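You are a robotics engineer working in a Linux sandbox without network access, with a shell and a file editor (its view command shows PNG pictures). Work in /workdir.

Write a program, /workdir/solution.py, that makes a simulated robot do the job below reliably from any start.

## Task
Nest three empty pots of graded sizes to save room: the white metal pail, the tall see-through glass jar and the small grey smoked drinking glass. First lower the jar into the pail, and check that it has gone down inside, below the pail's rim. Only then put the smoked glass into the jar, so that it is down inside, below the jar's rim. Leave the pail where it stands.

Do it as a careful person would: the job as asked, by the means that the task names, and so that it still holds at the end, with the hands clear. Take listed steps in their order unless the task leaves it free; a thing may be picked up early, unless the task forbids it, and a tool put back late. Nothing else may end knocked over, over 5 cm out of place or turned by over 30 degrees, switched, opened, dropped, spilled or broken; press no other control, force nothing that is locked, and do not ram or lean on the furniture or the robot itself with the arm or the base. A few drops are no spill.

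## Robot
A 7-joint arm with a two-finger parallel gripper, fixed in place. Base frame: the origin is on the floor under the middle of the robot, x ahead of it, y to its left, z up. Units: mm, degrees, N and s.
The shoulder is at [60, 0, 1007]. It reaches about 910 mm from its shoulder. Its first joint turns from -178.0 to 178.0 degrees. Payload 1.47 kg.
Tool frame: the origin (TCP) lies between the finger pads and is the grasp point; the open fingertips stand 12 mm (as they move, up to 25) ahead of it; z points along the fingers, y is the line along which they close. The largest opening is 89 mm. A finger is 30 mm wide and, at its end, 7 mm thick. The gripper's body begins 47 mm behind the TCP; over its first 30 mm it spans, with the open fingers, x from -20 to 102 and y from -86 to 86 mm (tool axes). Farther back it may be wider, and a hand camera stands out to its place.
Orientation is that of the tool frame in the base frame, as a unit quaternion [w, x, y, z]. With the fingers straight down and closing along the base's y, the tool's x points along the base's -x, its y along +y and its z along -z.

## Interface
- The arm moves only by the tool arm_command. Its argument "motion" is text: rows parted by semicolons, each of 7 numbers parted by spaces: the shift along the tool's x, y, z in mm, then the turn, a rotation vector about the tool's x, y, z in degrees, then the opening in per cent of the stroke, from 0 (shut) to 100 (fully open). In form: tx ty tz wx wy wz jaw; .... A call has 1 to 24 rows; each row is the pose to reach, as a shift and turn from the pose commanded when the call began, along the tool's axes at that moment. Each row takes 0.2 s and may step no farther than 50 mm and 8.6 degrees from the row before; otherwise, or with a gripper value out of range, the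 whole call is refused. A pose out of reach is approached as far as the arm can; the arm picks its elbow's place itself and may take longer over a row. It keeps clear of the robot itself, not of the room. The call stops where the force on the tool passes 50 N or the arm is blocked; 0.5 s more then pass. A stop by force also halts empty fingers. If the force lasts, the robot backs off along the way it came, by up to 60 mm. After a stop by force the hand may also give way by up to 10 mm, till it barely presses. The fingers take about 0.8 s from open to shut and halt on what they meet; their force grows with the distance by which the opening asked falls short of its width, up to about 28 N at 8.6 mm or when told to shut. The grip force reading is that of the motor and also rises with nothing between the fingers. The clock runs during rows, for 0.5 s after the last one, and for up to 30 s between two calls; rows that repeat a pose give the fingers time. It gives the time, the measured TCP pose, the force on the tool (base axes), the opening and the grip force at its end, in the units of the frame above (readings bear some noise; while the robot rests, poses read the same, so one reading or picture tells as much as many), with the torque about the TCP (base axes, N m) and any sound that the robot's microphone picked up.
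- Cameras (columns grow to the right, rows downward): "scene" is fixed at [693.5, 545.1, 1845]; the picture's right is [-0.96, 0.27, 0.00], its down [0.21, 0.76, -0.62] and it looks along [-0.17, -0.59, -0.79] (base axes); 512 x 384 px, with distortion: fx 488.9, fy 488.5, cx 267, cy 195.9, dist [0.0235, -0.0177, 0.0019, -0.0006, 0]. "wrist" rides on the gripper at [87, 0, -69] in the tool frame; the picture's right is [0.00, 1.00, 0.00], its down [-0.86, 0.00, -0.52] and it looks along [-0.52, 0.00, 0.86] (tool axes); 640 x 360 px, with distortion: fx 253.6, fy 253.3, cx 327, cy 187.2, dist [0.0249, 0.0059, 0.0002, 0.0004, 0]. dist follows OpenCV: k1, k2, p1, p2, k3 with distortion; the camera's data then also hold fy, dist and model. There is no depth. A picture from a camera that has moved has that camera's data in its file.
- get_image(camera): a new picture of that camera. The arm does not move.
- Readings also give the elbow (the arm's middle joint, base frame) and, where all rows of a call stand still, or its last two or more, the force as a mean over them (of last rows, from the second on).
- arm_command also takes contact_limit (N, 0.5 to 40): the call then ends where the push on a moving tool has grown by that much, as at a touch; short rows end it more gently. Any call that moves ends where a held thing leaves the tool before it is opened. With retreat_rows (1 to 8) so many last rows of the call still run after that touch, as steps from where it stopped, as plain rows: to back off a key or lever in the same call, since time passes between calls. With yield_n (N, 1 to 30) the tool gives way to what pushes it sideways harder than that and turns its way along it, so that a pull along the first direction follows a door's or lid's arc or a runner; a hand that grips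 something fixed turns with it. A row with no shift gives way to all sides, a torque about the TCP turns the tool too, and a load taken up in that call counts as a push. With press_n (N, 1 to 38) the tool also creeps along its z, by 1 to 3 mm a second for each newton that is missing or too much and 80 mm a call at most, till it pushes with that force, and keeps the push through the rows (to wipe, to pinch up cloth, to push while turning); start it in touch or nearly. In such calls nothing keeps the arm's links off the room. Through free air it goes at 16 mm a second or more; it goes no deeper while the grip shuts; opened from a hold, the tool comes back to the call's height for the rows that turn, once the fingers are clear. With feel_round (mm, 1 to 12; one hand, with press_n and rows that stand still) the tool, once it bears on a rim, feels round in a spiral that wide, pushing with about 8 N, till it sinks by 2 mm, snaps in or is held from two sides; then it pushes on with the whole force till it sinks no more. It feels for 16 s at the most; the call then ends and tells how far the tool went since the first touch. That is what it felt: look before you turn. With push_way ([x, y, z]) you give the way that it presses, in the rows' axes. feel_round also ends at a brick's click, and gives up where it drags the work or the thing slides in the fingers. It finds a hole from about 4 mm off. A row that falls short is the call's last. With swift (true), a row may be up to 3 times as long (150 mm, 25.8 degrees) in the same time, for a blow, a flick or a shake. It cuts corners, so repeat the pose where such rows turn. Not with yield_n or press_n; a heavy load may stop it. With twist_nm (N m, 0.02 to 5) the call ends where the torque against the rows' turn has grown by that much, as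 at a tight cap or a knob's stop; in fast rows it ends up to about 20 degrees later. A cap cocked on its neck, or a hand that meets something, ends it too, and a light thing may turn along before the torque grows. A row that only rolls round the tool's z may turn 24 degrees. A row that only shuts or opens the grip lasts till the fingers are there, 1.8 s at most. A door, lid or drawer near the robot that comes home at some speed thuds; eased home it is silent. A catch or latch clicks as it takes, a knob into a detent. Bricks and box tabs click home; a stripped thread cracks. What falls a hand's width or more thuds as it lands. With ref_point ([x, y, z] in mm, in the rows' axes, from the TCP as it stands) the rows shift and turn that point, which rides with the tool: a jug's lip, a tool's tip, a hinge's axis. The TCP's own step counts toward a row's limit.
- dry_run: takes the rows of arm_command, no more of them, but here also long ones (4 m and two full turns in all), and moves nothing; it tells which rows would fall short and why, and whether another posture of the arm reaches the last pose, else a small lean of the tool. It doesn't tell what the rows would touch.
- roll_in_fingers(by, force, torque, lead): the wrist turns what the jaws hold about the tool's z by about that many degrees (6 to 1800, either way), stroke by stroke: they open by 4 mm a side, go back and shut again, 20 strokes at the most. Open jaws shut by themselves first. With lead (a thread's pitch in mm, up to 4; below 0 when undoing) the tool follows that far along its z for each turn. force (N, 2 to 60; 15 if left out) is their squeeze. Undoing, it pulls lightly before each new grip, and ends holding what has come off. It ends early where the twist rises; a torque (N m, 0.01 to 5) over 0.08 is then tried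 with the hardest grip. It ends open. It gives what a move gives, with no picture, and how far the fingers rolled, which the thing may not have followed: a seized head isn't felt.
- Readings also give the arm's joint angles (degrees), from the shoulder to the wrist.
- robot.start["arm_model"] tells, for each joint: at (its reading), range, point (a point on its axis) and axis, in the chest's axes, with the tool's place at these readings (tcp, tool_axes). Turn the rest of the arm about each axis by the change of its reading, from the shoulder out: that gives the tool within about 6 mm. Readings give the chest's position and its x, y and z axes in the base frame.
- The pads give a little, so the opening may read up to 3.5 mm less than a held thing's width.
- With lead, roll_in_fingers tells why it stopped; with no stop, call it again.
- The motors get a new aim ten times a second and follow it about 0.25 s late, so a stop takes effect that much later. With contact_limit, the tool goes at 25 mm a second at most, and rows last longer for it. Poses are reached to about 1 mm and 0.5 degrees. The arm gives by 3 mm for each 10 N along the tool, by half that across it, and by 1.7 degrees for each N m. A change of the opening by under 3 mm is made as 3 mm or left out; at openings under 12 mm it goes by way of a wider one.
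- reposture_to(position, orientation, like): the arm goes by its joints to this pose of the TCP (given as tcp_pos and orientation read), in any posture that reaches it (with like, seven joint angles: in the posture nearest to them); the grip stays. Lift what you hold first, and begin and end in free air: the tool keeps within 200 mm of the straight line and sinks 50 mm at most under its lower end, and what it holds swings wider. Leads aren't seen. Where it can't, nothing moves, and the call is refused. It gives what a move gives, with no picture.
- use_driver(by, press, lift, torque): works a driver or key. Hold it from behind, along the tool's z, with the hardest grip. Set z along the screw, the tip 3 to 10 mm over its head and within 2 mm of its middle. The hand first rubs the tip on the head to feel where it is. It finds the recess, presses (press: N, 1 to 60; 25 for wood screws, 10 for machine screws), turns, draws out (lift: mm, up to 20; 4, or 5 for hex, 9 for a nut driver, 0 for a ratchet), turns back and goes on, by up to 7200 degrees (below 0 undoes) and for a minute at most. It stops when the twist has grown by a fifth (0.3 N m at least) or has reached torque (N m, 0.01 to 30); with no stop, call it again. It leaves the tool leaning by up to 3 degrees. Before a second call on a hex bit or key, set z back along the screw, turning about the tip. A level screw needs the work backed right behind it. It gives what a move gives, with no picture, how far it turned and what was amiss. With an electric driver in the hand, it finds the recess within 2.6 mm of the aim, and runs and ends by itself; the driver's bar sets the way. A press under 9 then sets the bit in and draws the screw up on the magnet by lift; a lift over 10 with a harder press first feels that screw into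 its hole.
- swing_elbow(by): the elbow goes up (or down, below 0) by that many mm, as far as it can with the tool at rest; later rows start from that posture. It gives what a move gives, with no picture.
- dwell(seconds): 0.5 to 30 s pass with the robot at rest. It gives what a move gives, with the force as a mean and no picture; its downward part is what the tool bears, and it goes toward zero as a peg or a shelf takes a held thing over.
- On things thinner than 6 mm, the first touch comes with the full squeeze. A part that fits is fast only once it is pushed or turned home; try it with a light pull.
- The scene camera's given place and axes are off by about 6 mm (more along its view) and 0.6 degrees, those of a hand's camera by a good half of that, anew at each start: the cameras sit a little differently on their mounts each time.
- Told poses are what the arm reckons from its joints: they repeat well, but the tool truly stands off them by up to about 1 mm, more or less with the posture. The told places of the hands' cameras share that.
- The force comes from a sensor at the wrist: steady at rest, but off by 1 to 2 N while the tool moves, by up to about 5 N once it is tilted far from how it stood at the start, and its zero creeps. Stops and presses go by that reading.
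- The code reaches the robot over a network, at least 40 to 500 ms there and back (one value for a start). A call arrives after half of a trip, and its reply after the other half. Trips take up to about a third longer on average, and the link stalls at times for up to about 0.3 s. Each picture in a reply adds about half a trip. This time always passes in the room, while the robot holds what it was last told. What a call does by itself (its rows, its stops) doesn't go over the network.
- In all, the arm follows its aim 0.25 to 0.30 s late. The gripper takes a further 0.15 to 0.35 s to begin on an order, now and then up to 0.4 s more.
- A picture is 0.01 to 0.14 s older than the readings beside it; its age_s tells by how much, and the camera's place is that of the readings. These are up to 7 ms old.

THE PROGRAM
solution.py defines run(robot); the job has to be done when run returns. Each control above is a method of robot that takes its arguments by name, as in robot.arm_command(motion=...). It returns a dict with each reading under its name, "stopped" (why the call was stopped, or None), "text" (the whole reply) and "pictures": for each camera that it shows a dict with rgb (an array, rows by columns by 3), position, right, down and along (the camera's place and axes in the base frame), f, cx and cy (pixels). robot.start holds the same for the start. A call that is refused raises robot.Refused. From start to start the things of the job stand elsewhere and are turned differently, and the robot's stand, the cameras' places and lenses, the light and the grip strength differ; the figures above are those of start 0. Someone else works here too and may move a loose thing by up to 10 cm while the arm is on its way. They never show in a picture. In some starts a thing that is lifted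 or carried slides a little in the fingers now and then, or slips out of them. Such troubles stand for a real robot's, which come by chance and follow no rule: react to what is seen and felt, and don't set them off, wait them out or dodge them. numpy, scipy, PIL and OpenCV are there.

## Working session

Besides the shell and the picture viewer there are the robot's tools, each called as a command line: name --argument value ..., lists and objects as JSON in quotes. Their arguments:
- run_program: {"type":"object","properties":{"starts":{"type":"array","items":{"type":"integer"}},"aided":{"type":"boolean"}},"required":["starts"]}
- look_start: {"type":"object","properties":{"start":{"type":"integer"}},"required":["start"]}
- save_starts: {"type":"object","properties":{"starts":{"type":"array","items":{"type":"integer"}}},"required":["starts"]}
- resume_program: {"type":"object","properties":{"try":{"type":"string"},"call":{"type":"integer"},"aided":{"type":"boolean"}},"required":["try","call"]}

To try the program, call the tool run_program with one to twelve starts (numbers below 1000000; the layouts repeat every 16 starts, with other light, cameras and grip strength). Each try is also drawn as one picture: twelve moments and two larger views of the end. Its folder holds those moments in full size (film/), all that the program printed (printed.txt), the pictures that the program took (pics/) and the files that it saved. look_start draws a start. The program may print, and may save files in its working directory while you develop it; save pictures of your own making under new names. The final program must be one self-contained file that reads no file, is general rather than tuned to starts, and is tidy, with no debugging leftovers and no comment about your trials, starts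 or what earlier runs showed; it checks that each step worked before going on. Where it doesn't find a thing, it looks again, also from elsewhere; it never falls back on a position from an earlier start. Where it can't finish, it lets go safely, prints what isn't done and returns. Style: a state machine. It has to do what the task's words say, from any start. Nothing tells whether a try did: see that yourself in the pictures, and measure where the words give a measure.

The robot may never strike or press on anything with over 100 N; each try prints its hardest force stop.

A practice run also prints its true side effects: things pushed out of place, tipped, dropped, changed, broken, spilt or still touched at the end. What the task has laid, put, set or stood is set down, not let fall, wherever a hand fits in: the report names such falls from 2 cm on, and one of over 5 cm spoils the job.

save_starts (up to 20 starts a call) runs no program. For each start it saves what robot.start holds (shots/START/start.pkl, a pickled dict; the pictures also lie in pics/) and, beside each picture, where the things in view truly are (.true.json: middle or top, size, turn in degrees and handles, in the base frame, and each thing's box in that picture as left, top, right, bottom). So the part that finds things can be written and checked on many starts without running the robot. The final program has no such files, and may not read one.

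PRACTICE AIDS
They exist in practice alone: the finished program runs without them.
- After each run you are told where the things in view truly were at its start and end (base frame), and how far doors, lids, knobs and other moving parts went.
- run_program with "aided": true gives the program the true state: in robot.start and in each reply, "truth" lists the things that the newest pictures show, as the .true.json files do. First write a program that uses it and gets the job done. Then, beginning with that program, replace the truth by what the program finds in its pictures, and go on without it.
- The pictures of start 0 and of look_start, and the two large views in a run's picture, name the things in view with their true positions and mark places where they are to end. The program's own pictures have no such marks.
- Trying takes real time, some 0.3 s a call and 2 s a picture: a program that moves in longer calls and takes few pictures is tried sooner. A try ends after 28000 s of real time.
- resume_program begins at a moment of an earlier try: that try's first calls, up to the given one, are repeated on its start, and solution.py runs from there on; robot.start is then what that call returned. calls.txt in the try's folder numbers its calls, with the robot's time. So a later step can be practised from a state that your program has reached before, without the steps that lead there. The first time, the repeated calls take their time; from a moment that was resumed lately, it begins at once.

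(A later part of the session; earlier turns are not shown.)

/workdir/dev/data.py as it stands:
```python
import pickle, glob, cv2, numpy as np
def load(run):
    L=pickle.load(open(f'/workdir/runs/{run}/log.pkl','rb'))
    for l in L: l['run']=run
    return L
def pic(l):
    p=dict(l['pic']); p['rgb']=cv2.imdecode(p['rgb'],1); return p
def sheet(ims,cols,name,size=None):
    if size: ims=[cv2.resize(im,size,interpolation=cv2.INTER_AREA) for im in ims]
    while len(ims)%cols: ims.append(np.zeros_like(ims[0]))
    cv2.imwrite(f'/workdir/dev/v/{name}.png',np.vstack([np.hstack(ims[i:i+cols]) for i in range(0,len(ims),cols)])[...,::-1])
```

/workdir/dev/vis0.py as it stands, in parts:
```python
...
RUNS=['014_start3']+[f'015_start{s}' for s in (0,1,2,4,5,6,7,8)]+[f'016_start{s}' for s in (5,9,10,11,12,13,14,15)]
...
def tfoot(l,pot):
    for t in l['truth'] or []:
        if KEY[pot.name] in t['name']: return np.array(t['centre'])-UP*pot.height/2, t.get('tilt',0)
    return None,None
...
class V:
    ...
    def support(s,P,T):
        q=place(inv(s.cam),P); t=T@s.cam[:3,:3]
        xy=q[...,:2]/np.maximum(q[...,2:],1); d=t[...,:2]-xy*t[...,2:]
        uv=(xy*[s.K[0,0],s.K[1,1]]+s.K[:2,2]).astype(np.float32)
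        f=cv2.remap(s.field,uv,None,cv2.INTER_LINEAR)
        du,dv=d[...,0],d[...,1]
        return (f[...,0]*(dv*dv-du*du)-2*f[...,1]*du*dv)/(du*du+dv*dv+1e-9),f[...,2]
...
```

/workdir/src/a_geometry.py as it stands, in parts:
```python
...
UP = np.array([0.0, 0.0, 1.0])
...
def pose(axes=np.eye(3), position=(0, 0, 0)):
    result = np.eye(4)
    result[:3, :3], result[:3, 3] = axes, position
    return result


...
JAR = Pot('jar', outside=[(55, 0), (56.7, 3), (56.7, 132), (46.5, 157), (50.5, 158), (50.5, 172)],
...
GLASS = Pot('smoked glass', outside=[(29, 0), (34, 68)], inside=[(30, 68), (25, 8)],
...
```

View /workdir/dev/v/a.png

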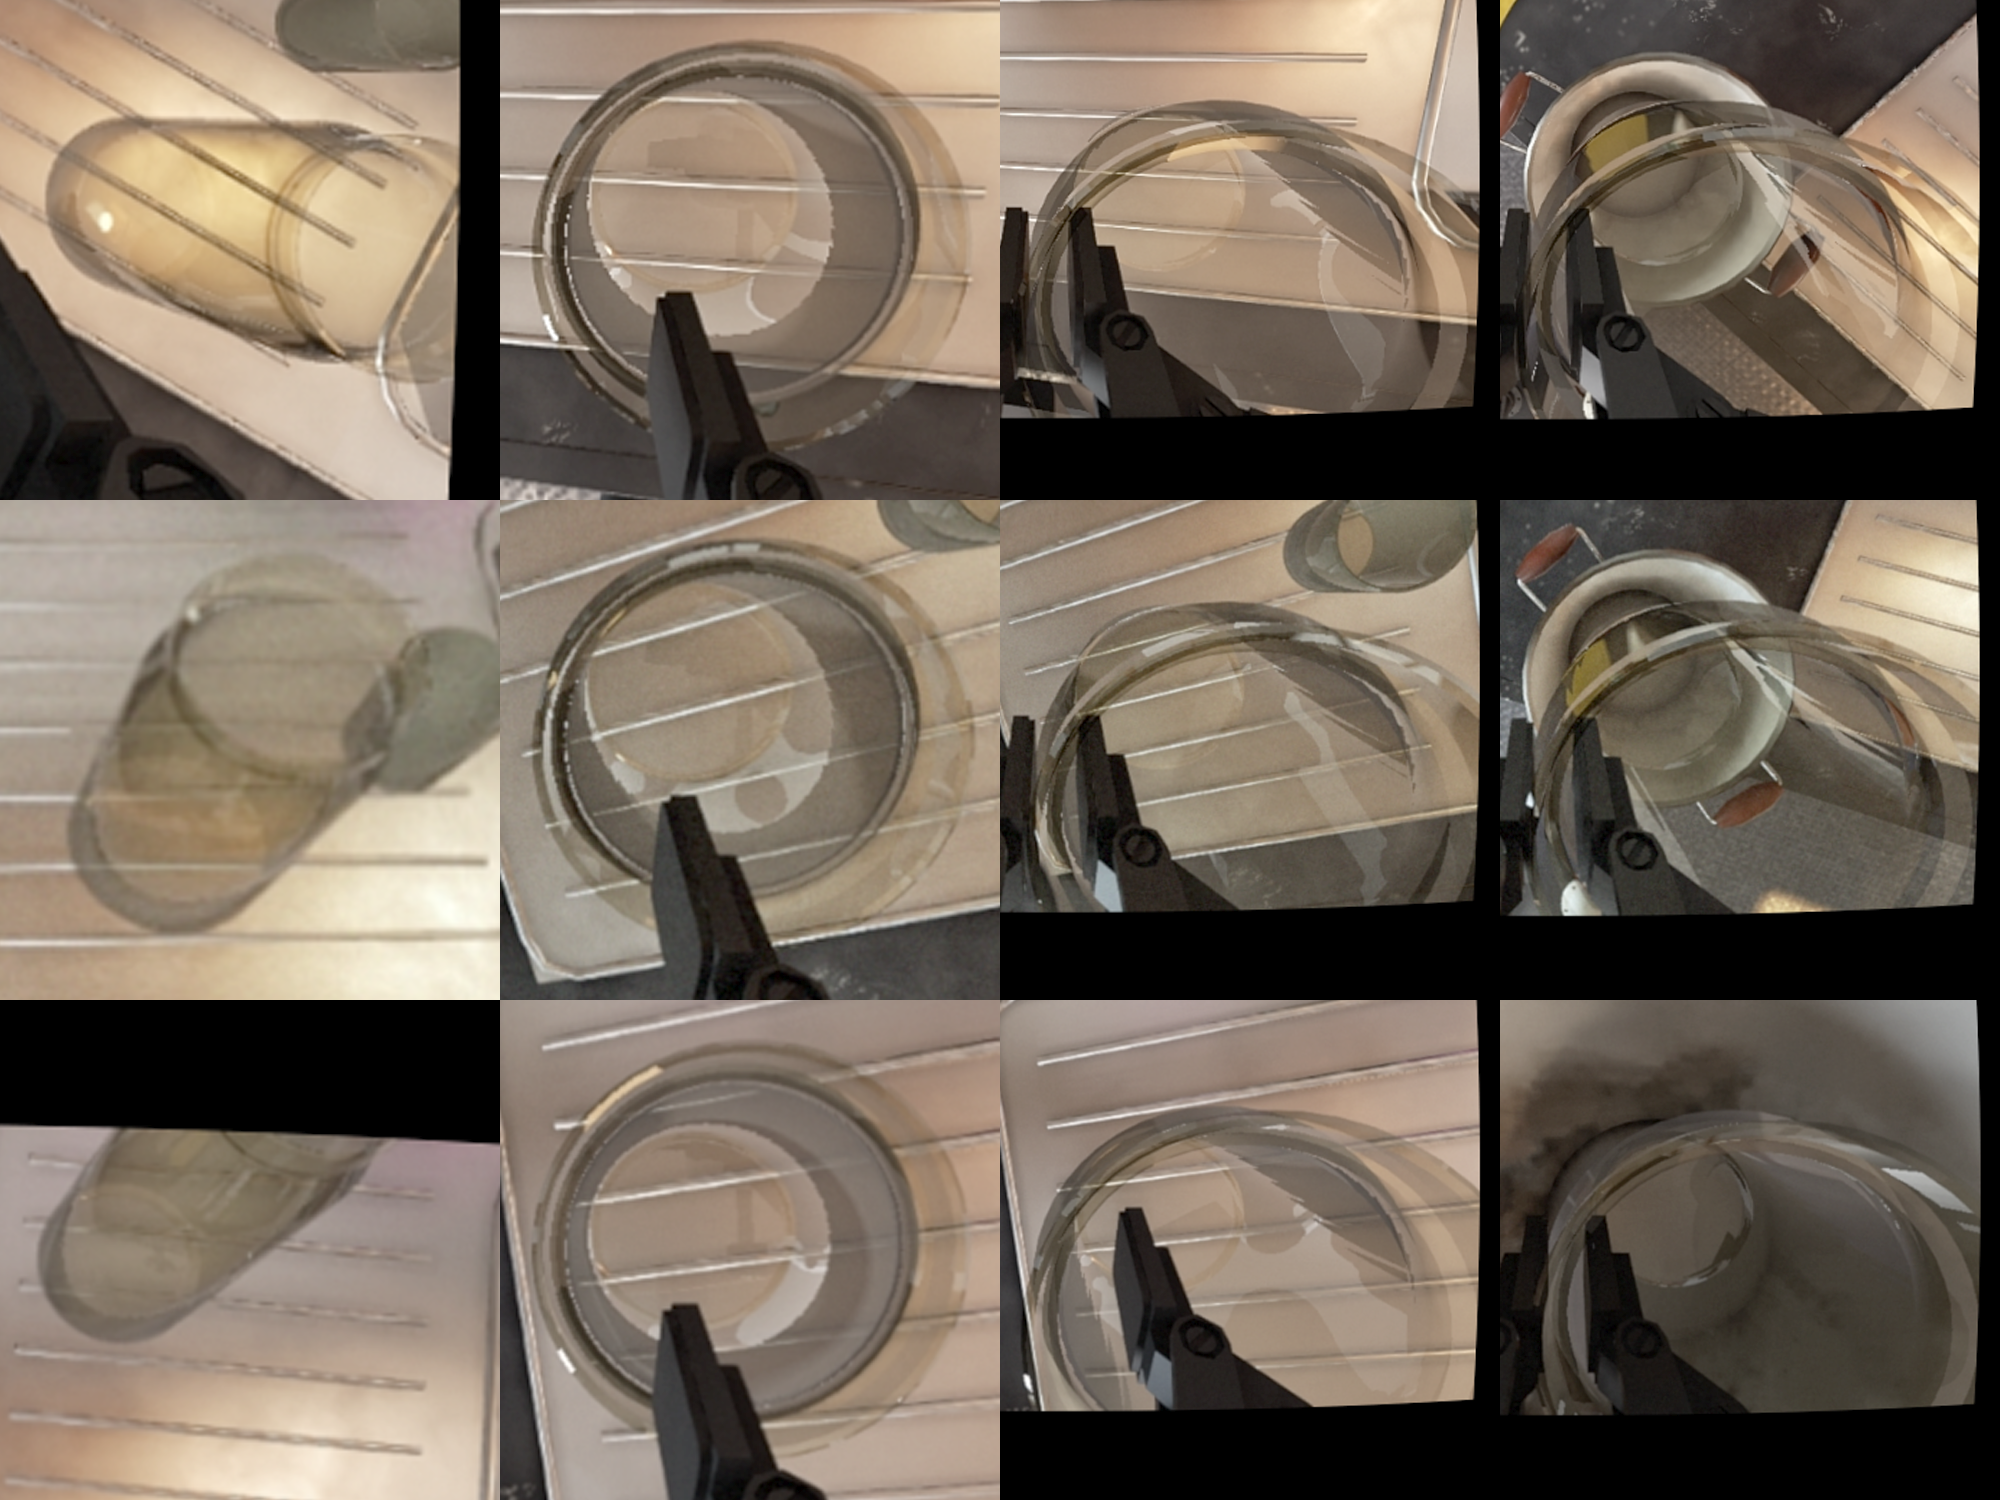

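```bash
cd /workdir; cat > dev/vis3.py <<'E'
exec(open('/workdir/dev/vis0.py').read().split("if __name__")[0])
SH=pickle.load(open('/workdir/dev/shift.pkl','rb'))
ang=np.radians(np.arange(0,360,7.5)); C=np.c_[np.cos(ang),np.sin(ang),0*ang]; Tn=np.c_[-np.sin(ang),np.cos(ang),0*ang]
RINGS={'pail':[(93.2,205),(87.9,205)],'jar':[(51.3,172),(56.5,131),(45.6,163)],'smoked glass':[(33.3,68),(29.5,0)]}
def items(run):
    out=[]
    for l in load(run):
        if l['cam']!='wrist' or l['hold'] is not None: continue
        v=V(l,SH[run]); P=[]
        for pot in (PAIL,JAR,GLASS):
            f,tilt=tfoot(l,pot)
            if f is None or tilt>1 or f[2]>940 or (pot is GLASS and f[2]>928): continue
            P+=[f+r*C+UP*z for r,z in RINGS[pot.name]]
        if P: out.append((v,np.vstack(P),np.tile(Tn,(len(P),1))))
    return out
def delta(x): return pose(Rotation.from_rotvec(x[3:],degrees=True).as_matrix(),x[:3])
if __name__=='__main__':
  from scipy.optimize import minimize
  res={}
  for run in RUNS:
    it=items(run)
    base=[v.cam.copy() for v,_,_ in it]
    def f(x):
        s=0
        for (v,P,T),c in zip(it,base):
            v.cam=c@delta(x*[1,1,1,.2,.2,.2]); a,w=v.support(P[None],T[None]); s+=a.sum()
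        return -s
    best=None
    for k in range(3):
        x0=np.zeros(6) if best is None else best.x
        r=minimize(f,x0,method='Nelder-Mead',options=dict(initial_simplex=np.vstack([x0,x0+np.eye(6)*2*(-1)**k]),xatol=.05,fatol=1))
        if best is None or r.fun<best.fun: best=r
    x=best.x*[1,1,1,.2,.2,.2]; res[run]=x
    print(run,np.round(x,2),round(f(np.zeros(6))),round(best.fun),flush=True)
  print(np.mean(list(res.values()),0).round(2),np.std(list(res.values()),0).round(2))
  pickle.dump(res,open('/workdir/dev/delta.pkl','wb'))
E
python3 dev/vis3.py
```

```text
014_start3 [-0.59  0.24 -0.89 -0.49  0.01 -0.08] -2700 -3222
015_start0 [-0.83  0.21 -1.09  0.01  0.4   0.09] -2735 -3304
015_start1 [-1.86  0.7  -1.77  0.07  0.44  0.07] -2430 -2692
015_start2 [ 1.38  0.05 -1.88 -0.05 -0.7   0.23] -2806 -3334
015_start4 [ 0.44  1.53 -1.68 -0.   -0.3  -0.12] -2590 -2946
015_start5 [-0.08 -0.05 -0.58 -0.54  0.37  0.28] -1040 -1591
015_start6 [ 0.19  1.36  0.17  0.06 -0.04  0.15] -2608 -2760
015_start7 [ 0.37  1.92 -0.96  0.09 -0.11  0.48] -2711 -3114
015_start8 [-0.37  0.83  0.27  0.1  -0.08 -0.25] -2596 -2728
016_start5 [-1.56  1.69 -0.67 -0.31  0.52  0.25] -2017 -2914
016_start9 [ 0.9  -0.62 -1.29 -0.25 -0.1   0.21] -2816 -3005
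016_start10 [-0.29  0.89 -1.58 -0.16  0.06 -0.14] -2737 -3027
016_start11 [ 0.07  0.99 -1.73 -0.06  0.36  0.17] -2202 -2850
016_start12 [-0.44  1.13 -1.41  0.33 -0.19 -0.23] -2679 -3079
016_start13 [-0.82  1.11  0.23 -0.03  0.17  0.3 ] -2576 -2890
016_start14 [-0.66  2.38 -1.15  0.18  0.    0.03] -3034 -3189
016_start15 [-0.15  0.91 -0.02  0.03  0.05  0.16] -3012 -3134
[-0.25  0.9  -0.94 -0.06  0.05  0.09] [0.79 0.75 0.71 0.22 0.3  0.2 ]
```

```bash
cd /workdir && ls && ls src dev && cat src/a_geometry.py src/b_stub.py
```

```text
dev
pics
runs
shots
solution.py
src
start0
dev:
data.py
delta.pkl
e1.py
e10.py
e2.py
e3.py
e4.py
e5.py
e6.py
e7.py
e8.py
e9.py
lib0.py
shape.py
shift.pkl
t1.py
t2.py
v
vis0.py
vis1.py
vis2.py
vis3.py

src:
a_geometry.py
b_stub.py
c_hand.py
d_job.py
z_log.py
"""Nest three pots: lower the glass jar into the pail, then put the smoked glass into the jar.

The jar and the glass are carried by a pinch on their wall. Lengths are in mm, angles in
degrees; a pose is a 4 x 4 matrix in the base frame.
"""
import itertools
from collections import Counter, namedtuple
from enum import Enum

import cv2
import numpy as np
from numpy.linalg import inv, norm
from scipy import ndimage
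from scipy.spatial.transform import Rotation

# ---------------------------------------------------------------------------------- geometry

UP = np.array([0.0, 0.0, 1.0])
SHOULDER = np.array([60.0, 0.0, 1007.0])
ARM_LENGTH = 648.9      # shoulder to wrist centre, stretched
HAND_LENGTH = 247.0     # wrist centre to TCP, along the tool
WRIST_OFFSET = 76.0     # wrist centre to TCP, across the tool
REACH_MARGIN = 10.0


def turn(axis, degrees):
    return Rotation.from_euler(axis, degrees, degrees=True).as_matrix()


def pose(axes=np.eye(3), position=(0, 0, 0)):
    result = np.eye(4)
    result[:3, :3], result[:3, 3] = axes, position
    return result


def place(frame, points):
    """Points given in `frame`, expressed in the frame's parent."""
    return points @ frame[:3, :3].T + frame[:3, 3]


def shifted(frame, by):
    return pose(frame[:3, :3], frame[:3, 3] + by)


def backed_off(hand, rise):
    """The hand drawn back along its fingers, or steeper if they lie flat, until `rise` higher."""
    fingers = hand[:3, 2]
    level = fingers[:2] / max(-fingers[2], 1.25 * norm(fingers[:2]))
    return shifted(hand, np.append(-level, 1) * rise)


def rotation_vector(frame):
    return Rotation.from_matrix(frame[:3, :3]).as_rotvec(degrees=True)


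def azimuth(point):
    return np.degrees(np.arctan2(point[1] - SHOULDER[1], point[0] - SHOULDER[0]))


def radius(point):
    return norm((point - SHOULDER)[:2])


def polar(distance, heading, height):
    return turn('z', heading) @ [distance, 0, 0] + [SHOULDER[0], SHOULDER[1], height]


def between(start, goal, share):
    """The pose part of the way from start to goal, swinging round the shoulder."""
    swing = azimuth(goal[:3, 3]) - azimuth(start[:3, 3])

    def swung(frame, angle):
        return pose(turn('z', angle), SHOULDER) @ shifted(frame, -SHOULDER)

    goal = swung(goal, -swing)
    step = inv(start) @ goal
    axes = Rotation.from_rotvec(rotation_vector(step) * share, degrees=True).as_matrix()
    return swung(start @ pose(axes, step[:3, 3] * share), swing * share)


def hand_axes(heading, tilt, lean=0.0):
    """Fingers down and camera toward `heading`; tilt swings the fingers that way, lean toward y."""
    return turn('z', heading) @ turn('x', 180 - lean) @ turn('y', tilt)


def wrist_centre(hand):
    """Where the wrist is when the arm keeps it as near the shoulder as it can."""
    on_axis = hand[:3, 3] - HAND_LENGTH * hand[:3, 2]
    across = np.cross(hand[:3, 2], np.cross(on_axis - SHOULDER, hand[:3, 2]))
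    return on_axis - WRIST_OFFSET * across / norm(across)


def spare_reach(hand):
    """How much farther the arm could stretch with the hand in this pose."""
    return ARM_LENGTH - norm(wrist_centre(hand) - SHOULDER)


def climb(merit, start, steps, halvings):
    """Pattern search for a maximum; `merit` rates a whole batch of parameter vectors."""
    best, steps = np.array(start, float), np.array(steps, float)
    moves = np.array(list(itertools.product((0, -1, 1), repeat=len(best))))
    for _ in range(halvings + 1):
        for _ in range(12):
            trials = best + moves * steps
            values = merit(trials)
            winner = int(np.argmax(values))
            best = trials[winner]
            if winner == 0:
                break
        steps /= 2
    return best, values[winner]


# ---------------------------------------------------------------------------- hand and pots

STROKE = 89.0
FINGER_WIDTH = 31.0
FINGERTIP = 24.5        # how far the fingertips stand ahead of the TCP in a pinch
# Boxes as x, y and z ranges in the tool frame; for a finger, y counts outward from its pad.
FINGER_BOXES = (((-15.5, 15.5), (0, 7), (-14, 25)), ((-9, 9), (7, 13), (-14, 17)),
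                ((-15, 15), (2, 18), (-46, -15)), ((-8, 8), (18, 25), (-46, -24)),
                ((-7, 7), (25, 38), (-46, -31)), ((-6, 6), (38, 51), (-50, -35)))
BODY_BOXES = (((-21, 21), (-35, 35), (-80, -47)), ((-13, 13), (-52, 52), (-150, -52)),
              ((-32, 32), (-35, 35), (-150, -80)), ((-54, -32), (-15, 15), (-118, -80)),
              ((70, 104), (-14, 14), (-98, -64)), ((-40, 40), (-40, 40), (-290, -150)))


def box_points(box, spacing):
    sides = [np.linspace(low, high, int((high - low) / spacing) + 2) for low, high in box]
    return np.array(list(itertools.product(*sides)))


def finger_parts(gap, spacing):
    """Points that fill each box of both fingers at this opening, in the tool frame."""
    link, pivot = 55.0, 8.2
    retreat = np.sqrt(link ** 2 - pivot ** 2) - np.sqrt(link ** 2 - (gap / 2 - pivot) ** 2)
    return [(box_points(box, spacing) + [0, gap / 2, -retreat]) * [1, side, 1]
            for box in FINGER_BOXES for side in (1, -1)]


def hand_points(gap):
    return np.vstack(finger_parts(gap, 7) + [box_points(box, 16) for box in BODY_BOXES])


# How a pot is pinched: the line between the fingers crosses the wall at `radius`, `level`
# below the rim, and the tips go `depth` below the rim. The lean matches the wall's slope.
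Pinch = namedtuple('Pinch', 'radius ahead depth span lean tilts opening release_height release_slack')


class Pot:
    """A solid of revolution, given by the section of its wall as (radius, height) pairs."""

    def __init__(self, name, outside, inside, pinch=None):
        self.name, self.pinch = name, pinch
        self.outside = np.array(outside, float)
        self.radius, self.height = self.outside.max(axis=0)
        self.floor = inside[-1][1]
        section = np.zeros((400, 300), np.uint8)
        corners = np.array([(0, 0), *outside, *inside, (0, inside[-1][1])])
        cv2.fillPoly(section, [np.round(corners).astype(np.int32)], 1)
        self.distances = (ndimage.distance_transform_edt(1 - section)
                          - ndimage.distance_transform_edt(section))

    def clearance(self, points):
        """Distance of points, given from the middle of the foot, to the standing pot."""
        where = [points[..., 2], np.hypot(points[..., 0], points[..., 1])]
        return ndimage.map_coordinates(self.distances, where, order=1, mode='nearest')

    def skin(self):
        """Points on the outer wall."""
        heights = np.linspace(0, self.height, int(self.height / 5))
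        radii = np.interp(heights, self.outside[:, 1], self.outside[:, 0])
        angles = np.radians(np.arange(0, 360, 15))
        return np.array([(r * np.cos(a), r * np.sin(a), z)
                         for r, z in zip(radii, heights) for a in angles])

    def pinch_depth(self, tilt):
        """How far below the rim the fingertips go: tilted fingers span more of the round wall."""
        cos, tan = np.cos(np.radians(tilt)), np.tan(np.radians(tilt))
        return min(self.pinch.depth, (self.pinch.span - FINGER_WIDTH / 2 * (cos + 1 / cos)) / tan)

    def pinch_pose(self, foot, heading, tilt, side):
        """The hand's pose for a pinch on the right (side 1) or left (side -1) of the wall."""
        depth = self.pinch_depth(tilt)
        axes = hand_axes(heading, tilt, self.pinch.lean * side * depth / self.pinch.depth)
        ahead = self.pinch.ahead * depth * np.tan(np.radians(tilt)) + 12 * (1 - depth / self.pinch.depth)
        across = side * self.pinch.radius + np.tan(np.radians(self.pinch.lean)) * side * self.pinch.ahead * depth * depth / self.pinch.depth
        tips = foot + hand_axes(heading, 0) @ [ahead, across, depth - self.height]
        return pose(axes, tips - FINGERTIP * axes[:, 2])


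PAIL = Pot('pail', outside=[(80, 0), (89, 197), (92, 198), (92, 205)], inside=[(86, 205), (76, 3)])
HANDLES = Pot('handles', outside=[(80, 0), (88, 170), (135, 175), (135, 196), (92, 205)],
              inside=[(86, 205), (76, 4)])
JAR = Pot('jar', outside=[(55, 0), (56.7, 3), (56.7, 132), (46.5, 157), (50.5, 158), (50.5, 172)],
          inside=[(46, 172), (44, 157), (52, 130), (52, 4)],
          pinch=Pinch(radius=46.5, ahead=0.6, depth=41, span=63, lean=9, tilts=range(22, 71, 3), opening=42,
                      release_height=3, release_slack=16))
GLASS = Pot('smoked glass', outside=[(29, 0), (34, 68)], inside=[(30, 68), (25, 8)],
            pinch=Pinch(radius=29, ahead=0.55, depth=20, span=46, lean=-4, tilts=range(15, 64, 3), opening=44,
                        release_height=95, release_slack=30))
COUNTER_TOP = 926.0

CAMERA_PLACE=np.array([87,0,-69.]); CAMERA_AXIS=np.array([-0.52,0,0.854])
KEY={'pail':'pail','jar':'jar','smoked glass':'smoked'}
class Eyes:
    def __init__(s, robot, hand): s.robot, s.hand = robot, hand
    def look(s, camera='wrist'):
        s.view = s.robot.get_image(camera=camera); return s.view
    def true(s, pot, views):
        for v in views[::-1]:
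            for t in v['truth']:
                if KEY[pot.name] in t['name']: return t
        for t in s.robot.get_image(camera='scene')['truth']:
            if KEY[pot.name] in t['name']: return t
    def find(s, pot, views, near, reach):
        t = s.true(pot, views)
        if t is None: return None
        c = np.array(t['centre']); foot = np.append(c[:2], near[2])
        if norm(foot - near) > reach or abs(c[2] - pot.height / 2 - near[2]) > 15: return None
        return foot
    def find_inside(s, pot, views, receiver, at):
        t = s.true(pot, views)
        if t is None: return None
        c = np.array(t['centre'])
        return c - UP * pot.height / 2 if norm((c - at)[:2]) < 40 else None
    def find_held(s, pot, view, hold):
        t = s.true(pot, [view])
        c = place(inv(s.hand.pose), np.array(t['centre']))
        d = c - place(hold, UP * pot.height / 2)
        print('   held shift', np.round(hold[:3, :3].T @ d), 'tilt', t.get('tilt'), 'expected', round(np.degrees(np.arccos(min(1, (s.hand.pose @ hold)[2, 2])))), 'gap', s.hand.gap)
        dz = hold[:3, 2] * (hold[:3, 2] @ d); side = d - dz
        if pot is JAR: 
            top = place(hold, UP * 150) + dz; ax = top - c; ax /= norm(ax)
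            R = Rotation.from_rotvec(np.cross(hold[:3, 2], ax)).as_matrix() @ hold[:3, :3]
            if norm(side) > 4: return pose(R, c - R[:, 2] * pot.height / 2)
        return shifted(hold, d) if norm(d) < 50 else None
```

```bash
cd /workdir && cat src/c_hand.py src/z_log.py
```

```text
# ------------------------------------------------------------------------------------ motion

class Hand:
    """Moves the tool by poses in the base frame and keeps the latest readings."""

    MAX_ROWS, MAX_TURN = 24, 7.0

    def __init__(self, robot):
        self.robot, self.readings = robot, robot.start
        self.opening = STROKE

    @property
    def pose(self):
        w, x, y, z = self.readings['orientation']
        return pose(Rotation.from_quat([x, y, z, w]).as_matrix(), self.readings['tcp_pos'])

    @property
    def gap(self):
        return self.readings['finger_gap']

    def send(self, steps, **options):
        jaw = np.clip(100 * self.opening / STROKE, 0, 100)
        rows = [' '.join('%.2f' % v for v in (*step[:3, 3], *rotation_vector(step), jaw))
                for step in steps]
        self.readings = self.robot.arm_command(motion='; '.join(rows), **options)

    def move(self, *goals, step=40.0, **options):
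        """Go through the poses, `step` mm to a row. False if stopped or left short."""
        goals = list(goals)
        while goals:
            start = aim = self.pose
            steps = []
            while goals and len(steps) < self.MAX_ROWS:
                way = inv(aim) @ goals[0]
                rows = np.ceil(max(norm(way[:3, 3]) / step,
                                   norm(rotation_vector(way)) / self.MAX_TURN, 1))
                aim = between(aim, goals[0], 1 / rows)
                steps.append(inv(start) @ aim)
                if rows == 1:
                    goals.pop(0)
            self.send(steps, **options)
            if self.readings['stopped'] or norm((self.pose - aim)[:3, 3]) > 12:
                return False
        return True

    def grip(self, opening):
        self.opening = opening
        self.send([pose()] * 3)

    def load(self):
        """The downward force on the resting tool."""
        self.send([pose()] * 3)
        return -self.readings.get('mean force', self.readings['ft_force'])[2]

    def unfold(self, goal):
        """Go to `goal` by the joints, into the elbow-up posture that reaches the whole counter."""
        x, y, z, w = Rotation.from_matrix(goal[:3, :3]).as_quat()
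        self.readings = self.robot.reposture_to(
            position=goal[:3, 3].tolist(), orientation=[w, x, y, z],
            like=[azimuth(goal[:3, 3]), -30, 0, 80, 0, 65, 0])


# ---------------------------------------------------------------------------------- planning

SAFE_HEIGHT = 1190.0    # of the TCP: the empty hand passes over every pot
ARM_RADIUS = 50.0
MAX_TIP = 20            # how far a carried pot may be tipped to gain reach
MAX_LEAN = 4            # how far it may lean to make room for a finger
MAX_NESTING_TILT = 36   # a hand tilted farther does not fit the pail's mouth

Grasp = namedtuple('Grasp', 'heading tilt side nests')


def viewpoint(target, distance, aside=0.0):
    """A hand pose from which the wrist camera looks down on `target`."""
    for tilt in range(34, 70, 3):
        axes = hand_axes(azimuth(target) + aside, tilt)
        hand = pose(axes, target - axes @ (CAMERA_PLACE + distance * CAMERA_AXIS))
        if spare_reach(hand) >= REACH_MARGIN:
            break
    return hand


def carrying_pose(pot, hold, foot, heading):
    """The hand's pose that brings the held pot to `foot`, tipped only as far as reach demands.

    `hold` is the pot's pose in the tool frame.
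    """
    for tip in range(MAX_TIP + 1):
        raised = foot + UP * pot.outside[0, 0] * np.sin(np.radians(tip))
        hand = pose(turn('z', heading) @ turn('y', -tip), raised) @ inv(hold)
        if spare_reach(hand) >= REACH_MARGIN:
            break
    return hand


def best_heading(hold, foot):
    """The heading with which the upright pot is easiest to bring to `foot`, and the spare reach."""
    spare, heading = max((spare_reach(pose(turn('z', heading), foot) @ inv(hold)), heading)
                         for heading in azimuth(foot) + np.arange(-15, 16, 5))
    return heading, spare


def plan_grasp(pot, foot, goal, neighbours):
    """The best pinch on `pot` that the arm reaches, and whether it also serves at `goal`."""
    points = hand_points(pot.pinch.opening)
    options = []
    for aside, tilt, side in itertools.product(range(-60, 61, 15), pot.pinch.tilts, (1, -1)):
        heading = azimuth(foot) + aside
        hand = pot.pinch_pose(foot, heading, tilt, side)
        way = [backed_off(hand, rise) for rise in np.linspace(0, SAFE_HEIGHT - hand[2, 3], 5)]
        spare = min(spare_reach(p) for p in way)
        arm = np.linspace(wrist_centre(hand), SHOULDER, 16)
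        if spare < 2 or arm[0, 2] - ARM_RADIUS < COUNTER_TOP + 10:
            continue
        hold = inv(hand) @ pose(turn('z', heading), foot)
        nests = tilt <= MAX_NESTING_TILT and best_heading(hold, goal)[1] >= REACH_MARGIN
        swept = np.vstack([place(p, points) for p in way[:4]])
        room = min(min(other.clearance(swept - at).min(), other.clearance(arm - at).min() - ARM_RADIUS)
                   for other, at in neighbours)
        toward_goal = (hand[:3, 3] - foot)[:2] @ (goal - foot)[:2] > 0
        cost = (tilt + 0.15 * abs(aside) + 4 * (not toward_goal) + 40 * (not nests)
                + 2 * max(0, REACH_MARGIN - spare) + 0.5 * max(0, 25 - room) + 10 * max(0, 6 - room))
        options.append((cost, Grasp(heading, tilt, side, nests)))
    return min(options)[1] if options else None


def plan_descent(pot, hold, gap, heights, centre, walls):
    """Hand poses that take the held pot down through `heights`, each as clear as can be of `walls`.

    The pot may go off centre and lean a little to make room for the outer finger.
    Returns (pose, clearance) pairs.
    """
    heading = best_heading(hold, np.append(centre[:2], heights[0]))[0]
    ahead = turn('z', heading)[:, 0]
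    points = np.vstack([hand_points(gap), place(hold, pot.skin())])
    top = max(at[2] + wall.height for wall, at in walls)
    floor = max(at[2] for _, at in walls) + 20
    offset, lean, way = np.zeros(3), 0.0, []
    for height in heights:
        foot = np.append(centre[:2], height) + offset
        hand = carrying_pose(pot, hold, foot, heading)
        near = place(hand, points)
        near = near[(floor < near[:, 2]) & (near[:, 2] < top + 20)]

        def change(x, y, lean):
            axes = Rotation.from_rotvec(ahead * lean, degrees=True).as_matrix()
            return pose(axes, foot + [x, y, 0] - axes @ foot)

        def room(*trial):
            moved = place(change(*trial), near)
            return min(wall.clearance(moved - at).min() for wall, at in walls)

        def merit(trials):
            rooms = np.array([room(*trial) for trial in trials])
            leans = abs(trials[:, 2])
            return np.minimum(rooms, 4 + rooms / 5) - 0.5 * leans - 99 * (leans > MAX_LEAN)

        (x, y, lean), _ = climb(merit, (0, 0, lean), (2, 2, 1), halvings=2)
        offset += [x, y, 0]
        way.append((change(x, y, lean) @ hand, room(x, y, lean)))
    return way


def way_is_free(pot, start, end, neighbours):
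    """Whether the pot, carried from above `start` to above `end`, stays clear of the neighbours."""
    line = np.linspace(start[:2], end[:2], 12)
    return all(norm(line - at[:2], axis=1).min()
               >= min(pot.radius + other.radius + 25, norm(line[0] - at[:2]))
               for other, at in neighbours)


def nearer_stand(pot, foot, stands, neighbours):
    """A free place nearer the robot, between places known to bear a pot."""
    places = [foot + share * (stand - foot) for stand in stands for share in np.linspace(0.1, 1, 10)]
    places = [p for p in places if radius(p) < radius(foot) - 15
              and way_is_free(pot, foot, p, neighbours)]
    return min(places, key=lambda p: max(radius(p), 720) + 0.2 * norm(p - foot), default=None)


# ======== development wrapper
import pickle, sys, time as _time
class Logged:
    def __init__(s, robot): s._r = robot; s.start = robot.start; s.Refused = robot.Refused; s.log = []; s.state = ''; s.job = None; s.n = 0
    def __getattr__(s, k):
        def call(**kw):
            r = getattr(s._r, k)(**kw); s.n += 1
            if k == 'get_image':
                pic = dict(r['pictures'][kw['camera']]); pic['rgb'] = cv2.imencode('.png', pic['rgb'])[1]
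                j = s.job
                s.log.append(dict(n=s.n, state=s.state, pot=j.pot.name, cam=kw['camera'], pic=pic, truth=r.get('truth'), pose=j.hand.pose, gap=j.hand.gap,
                                  hold=None if j.hold is None else j.hold.copy(), feet={p.name: f.copy() for p, f in j.feet.items()}))
            elif r.get('stopped') or r.get('sound'):
                print('   call', s.n, 'stop:', (r['stopped'] or '')[:70], r.get('sound', ''), 'p', r['tcp_pos'], 'F', r['ft_force'], 'gap', r['finger_gap'])
            return r
        return call
def run(robot):
    lr = Logged(robot); job = Job(lr); lr.job = job
    def wrap(name):
        f = getattr(job, name)
        def g():
            lr.state = name; t = _time.process_time(); out = f()
            print(name, job.pot.name, '->', out.name, '| call', lr.n, 't', job.hand.readings['time_s'], 'cpu %.1f' % (_time.process_time() - t), 'p', job.hand.readings['tcp_pos'], 'gap', job.hand.gap,
                  {p.name[0]: np.round(f_, 1).tolist()[:2] for p, f_ in job.feet.items()} if name in ('survey', 'inspect', 'search', 'pinch', 'insert') else tuple(round(float(v)) for v in job.grasp) if name == 'approach' and job.grasp else '')
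            return out
        setattr(job, name, g)
    for st in State:
        if st is not State.END: wrap(st.name.lower())
    try: job.run()
    finally: pickle.dump(lr.log, open('log.pkl', 'wb'))
```

```bash
cd /workdir && cat src/d_job.py
```

```text
# ----------------------------------------------------------------------------- state machine

State = Enum('State', 'SURVEY INSPECT SEARCH APPROACH PINCH FETCH LIFT CARRY INSERT PUT_BACK RELEASE '
                      'WITHDRAW GIVE_UP END')
# How often a state may be entered for one pot before the job is given up.
PATIENCE = {State.SURVEY: 5, State.INSPECT: 6, State.SEARCH: 16, State.PINCH: 12, State.INSERT: 5}
# Survey viewpoints as (distance from the shoulder, heading); later rounds look from elsewhere.
SURVEY_ROUNDS = (((400, 0), (400, 35), (400, -35)), ((480, -60), (480, -18), (480, 18), (480, 60)))
RECEIVER = {JAR: PAIL, GLASS: JAR}
LIFT_HEIGHT = 50.0      # of the trial lift
CARRY_RADIUS = 620.0    # out to here a pot can be carried high without tipping it
EMPTY_GAP = 2.0


class Job:
    def __init__(self, robot):
        self.hand = Hand(robot)
        self.eyes = Eyes(robot, self.hand)
        self.feet = {}          # where each pot was last seen standing
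        self.stands = []        # every place where a pot has stood on the counter
        self.nested = set()
        self.pot = JAR          # the pot being worked on
        self.grasp = None
        self.hold = None        # its pose in the tool frame, while it is held
        self.visits = Counter()

    def run(self):
        self.hand.unfold(pose(hand_axes(0, 25), polar(340, 0, 1330)))
        state = State.SURVEY
        while state is not State.END:
            self.visits[self.pot, state] += 1
            if self.visits[self.pot, state] > PATIENCE.get(state, np.inf):
                state = State.GIVE_UP
            state = getattr(self, state.name.lower())()

    # ---- looking

    def survey(self):
        """Find every pot that stands on the counter."""
        self.hand.opening = STROKE
        missing = [pot for pot in (PAIL, JAR, GLASS) if pot not in self.nested]
        views = [self.eyes.look('scene')]
        for viewpoints in SURVEY_ROUNDS:
            for distance, heading in viewpoints:
                self.hand.move(pose(hand_axes(heading, 50), polar(distance, heading, 1340)))
                views.append(self.eyes.look())
            for pot in list(missing):
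                self.feet.pop(pot, None)
                if self.note(pot, self.eyes.find(pot, views, polar(600, 0, COUNTER_TOP), 900)):
                    missing.remove(pot)
            if not missing:
                break
        return State.SURVEY if PAIL in missing else State.INSPECT

    def inspect(self):
        """Look into the pail, check what has gone down inside, and choose the next pot."""
        self.hand.opening = STROKE
        views = []
        for distance, aside in ((270, -10), (210, 10)):
            self.hand.move(viewpoint(self.feet[PAIL] + UP * PAIL.height, distance, aside))
            views.append(self.eyes.look())
        if not self.note(PAIL, self.eyes.find(PAIL, views, self.feet[PAIL], 120)):
            return State.SURVEY
        self.nested.clear()
        for pot, receiver in RECEIVER.items():
            self.pot = pot
            foot = self.eyes.find_inside(pot, views, receiver, self.feet[receiver])
            if foot is None:
                return State.SEARCH
            if foot[2] + pot.height > self.feet[receiver][2] + receiver.height - 10:
                return State.GIVE_UP
            self.nested.add(pot)
            self.feet[pot] = np.append(foot[:2], self.feet[receiver][2] + receiver.floor)
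        print('The jar is down inside the pail and the smoked glass is down inside the jar.')
        return State.END

    def search(self):
        """Look for the pot around the place where it last stood."""
        if self.pot not in self.feet:
            return State.SURVEY
        last = np.append(self.feet[self.pot][:2], COUNTER_TOP)
        self.hand.opening = STROKE
        views = []
        for aside in (12, -12):
            self.hand.move(viewpoint(last + UP * JAR.height, 260, aside))
            views.append(self.eyes.look())
            if self.note(self.pot, self.eyes.find(self.pot, views, last, 150)):
                return State.APPROACH
        return State.SURVEY

    def note(self, pot, foot):
        if foot is not None:
            self.feet[pot] = foot
            self.stands.append(foot)
        return foot is not None

    # ---- picking up

    def pinch_pose(self):
        return self.pot.pinch_pose(self.feet[self.pot], *self.grasp[:3])

    def still_there(self):
        """Measure the pot's place again from where the hand is."""
        foot = self.eyes.find(self.pot, [self.eyes.look()], self.feet[self.pot], 12)
        if foot is not None:
            self.feet[self.pot] = foot
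        return foot is not None

    def neighbours(self):
        return [(HANDLES if pot is PAIL else pot, foot) for pot, foot in self.feet.items()
                if pot is not self.pot and pot not in self.nested]

    def goal(self):
        """Where the pot's foot is to be when the hand lets go."""
        return self.feet[RECEIVER[self.pot]] + UP * self.pot.pinch.release_height

    def approach(self):
        """Bring the open fingers to just above the pot's rim."""
        self.grasp = plan_grasp(self.pot, self.feet[self.pot], self.goal(), self.neighbours())
        if self.grasp is None:
            return State.GIVE_UP
        self.hand.opening = self.pot.pinch.opening
        hand = self.pinch_pose()
        self.hand.move(backed_off(hand, SAFE_HEIGHT - hand[2, 3]))
        for above_rim in (70, 22):
            arrived = self.hand.move(backed_off(self.pinch_pose(), self.pot.pinch.depth + above_rim))
            if not arrived or not self.still_there():
                return State.WITHDRAW
        return State.PINCH

    def pinch(self):
        """Lower the fingers over the wall and shut them."""
        hand = self.pinch_pose()
        self.hand.move(backed_off(hand, self.pot.pinch.depth + 14))
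        self.hand.move(hand, step=5, contact_limit=4)
        short = self.hand.pose[2, 3] - hand[2, 3]
        foot = self.feet[self.pot]
        if short > 5 or not self.still_there():
            return State.WITHDRAW
        self.hand.grip(0)
        if self.hand.gap < EMPTY_GAP:
            return State.WITHDRAW
        self.hold = inv(self.hand.pose) @ pose(turn('z', self.grasp.heading), foot)
        return State.LIFT if self.grasp.nests else State.FETCH

    def bring(self, *feet, heading=None, step=25.0, **options):
        """Take the held pot's foot through these places."""
        aside = self.grasp.heading - azimuth(self.feet[self.pot])
        return self.hand.move(*(carrying_pose(self.pot, self.hold, foot,
                                              azimuth(foot) + aside if heading is None else heading)
                                for foot in feet), step=step, **options)

    def measure_hold(self):
        """Measure how the pot hangs in the fingers. False if it isn't seen there."""
        hold = None
        if self.hand.gap >= EMPTY_GAP:
            hold = self.eyes.find_held(self.pot, self.eyes.look(), self.hold)
        if hold is not None:
            self.hold = hold
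        return hold is not None

    def hold_is_firm(self):
        """Whether the fingers still have the wall about as deep and as straight as they took it."""
        depth = self.pot.height - place(inv(self.hold), FINGERTIP * UP)[2]
        taken = inv(self.pinch_pose())[:3, 2]
        swing = np.degrees(np.arccos(min(1.0, self.hold[:3, 2] @ taken)))
        return depth > self.pot.pinch.depth - 8 and swing < 12

    def lift(self):
        """Lift the pot a little and check the hold before going higher."""
        self.bring(self.feet[self.pot] + UP * LIFT_HEIGHT, step=10)
        if not (self.measure_hold() and self.hold_is_firm()):
            return State.PUT_BACK
        return State.CARRY

    def fetch(self):
        """Ease a pot that stands too far off to a nearer place, just clear of the counter."""
        foot, hand = self.feet[self.pot], self.hand.pose
        nearer = nearer_stand(self.pot, foot, self.stands, self.neighbours())
        if nearer is None:
            self.let_go()
            return State.GIVE_UP
        way = nearer - foot
        self.hand.move(shifted(hand, 8 * UP + 4 * way / norm(way)), shifted(hand, 8 * UP + way),
                       step=4, contact_limit=12)
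        self.hand.move(shifted(self.hand.pose, UP * (hand[2, 3] - self.hand.pose[2, 3])), step=2)
        self.feet[self.pot] = foot + (self.hand.pose - hand)[:3, 3] * [1, 1, 0]
        self.let_go()
        return State.WITHDRAW

    # ---- nesting

    def carry(self):
        """Raise the pot higher than the pail and swing it over the mouth."""
        start, mouth = self.feet[self.pot], self.feet[RECEIVER[self.pot]]
        rim = self.feet[PAIL][2] + PAIL.height
        high = polar(min(radius(start), CARRY_RADIUS), azimuth(start), rim + 32)
        if not way_is_free(self.pot, start, high, [(HANDLES, self.feet[PAIL])]):
            high = np.append(start[:2], high[2])
        self.bring(start + UP * (GLASS.height + 25), high)
        if not self.measure_hold():
            return State.PUT_BACK
        before = polar(min(radius(mouth), CARRY_RADIUS), azimuth(mouth), rim + 32)
        over = np.append(mouth[:2], rim + 18)
        self.bring(before, over, heading=best_heading(self.hold, over)[0])
        return State.INSERT

    def insert(self):
        """Lower the pot into its receiver as far as it goes, feeling for a touch."""
        pot, receiver = self.pot, RECEIVER[self.pot]
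        if not self.measure_hold():
            return State.PUT_BACK
        seen = self.eyes.find(receiver, [self.eyes.view], self.feet[receiver], 12)
        if seen is None:
            return State.PUT_BACK
        self.feet[receiver] = seen
        above = self.hand.pose
        floor, rim = seen[2] + receiver.floor, seen[2] + receiver.height
        walls = [(wall, self.feet[wall]) for wall in {PAIL, receiver}]
        way = plan_descent(pot, self.hold, self.hand.gap + 6,
                           np.append(np.arange(rim - 8, floor + 6, -6), floor + 2), seen, walls)
        way = [hand for hand, _ in itertools.takewhile(lambda level: level[1] > -1, way)]
        if way:
            self.hand.move(shifted(way[0], UP * 22), step=15)
            if self.hand.move(*way[:-2], step=6.5, contact_limit=3.5):
                overshoot = [shifted(way[-1], -8 * UP)] if receiver is PAIL else []
                self.hand.move(*way[-2:], *overshoot, step=2.2, contact_limit=3)
        self.measure_hold()
        if (self.hand.pose @ self.hold)[2, 3] < self.goal()[2] + pot.pinch.release_slack:
            return State.RELEASE
        self.hand.move(*[hand for hand in way[::-3] if hand[2, 3] > self.hand.pose[2, 3]], above,
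                       step=15)
        return State.INSERT

    # ---- letting go

    def put_back(self):
        """Set a held pot down on the counter at the place noted for it."""
        if self.hand.gap < EMPTY_GAP:
            return State.WITHDRAW
        foot = self.feet[self.pot]
        now = (self.hand.pose @ self.hold)[:3, 3]
        if now[2] > foot[2] + 2 * LIFT_HEIGHT:
            clear = self.feet[PAIL][2] + PAIL.height + 32
            self.bring(*(polar(min(radius(at), CARRY_RADIUS), azimuth(at), clear)
                         for at in (now, foot)), foot + UP * (GLASS.height + 25))
        if self.bring(foot + UP * 10, heading=self.grasp.heading, step=5, contact_limit=3):
            self.bring(foot - UP * 10, heading=self.grasp.heading, step=2, contact_limit=2.5)
        self.let_go()
        return State.WITHDRAW

    def let_go(self):
        """Open just enough to free the wall, and draw the fingers out of the pot."""
        self.hand.grip(self.hand.gap + 10)
        self.hold = None
        self.hand.move(backed_off(self.hand.pose, self.pot.pinch.depth + 12), step=6)

    def release(self):
        self.let_go()
        self.rise()
        return State.INSPECT

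    def rise(self):
        hand = self.hand.pose
        if hand[2, 3] < SAFE_HEIGHT:
            self.hand.move(backed_off(hand, SAFE_HEIGHT - hand[2, 3]), step=25)

    def withdraw(self):
        """Take the empty hand up and away, to look for the pot afresh."""
        self.hold = None
        self.rise()
        return State.SEARCH

    def give_up(self):
        if self.hold is not None:
            self.put_back()
        self.rise()
        for pot, receiver in RECEIVER.items():
            if pot not in self.nested:
                print(f'Not done: the {pot.name} is not down inside the {receiver.name}.')
        return State.END


def run(robot):
    Job(robot).run()
```

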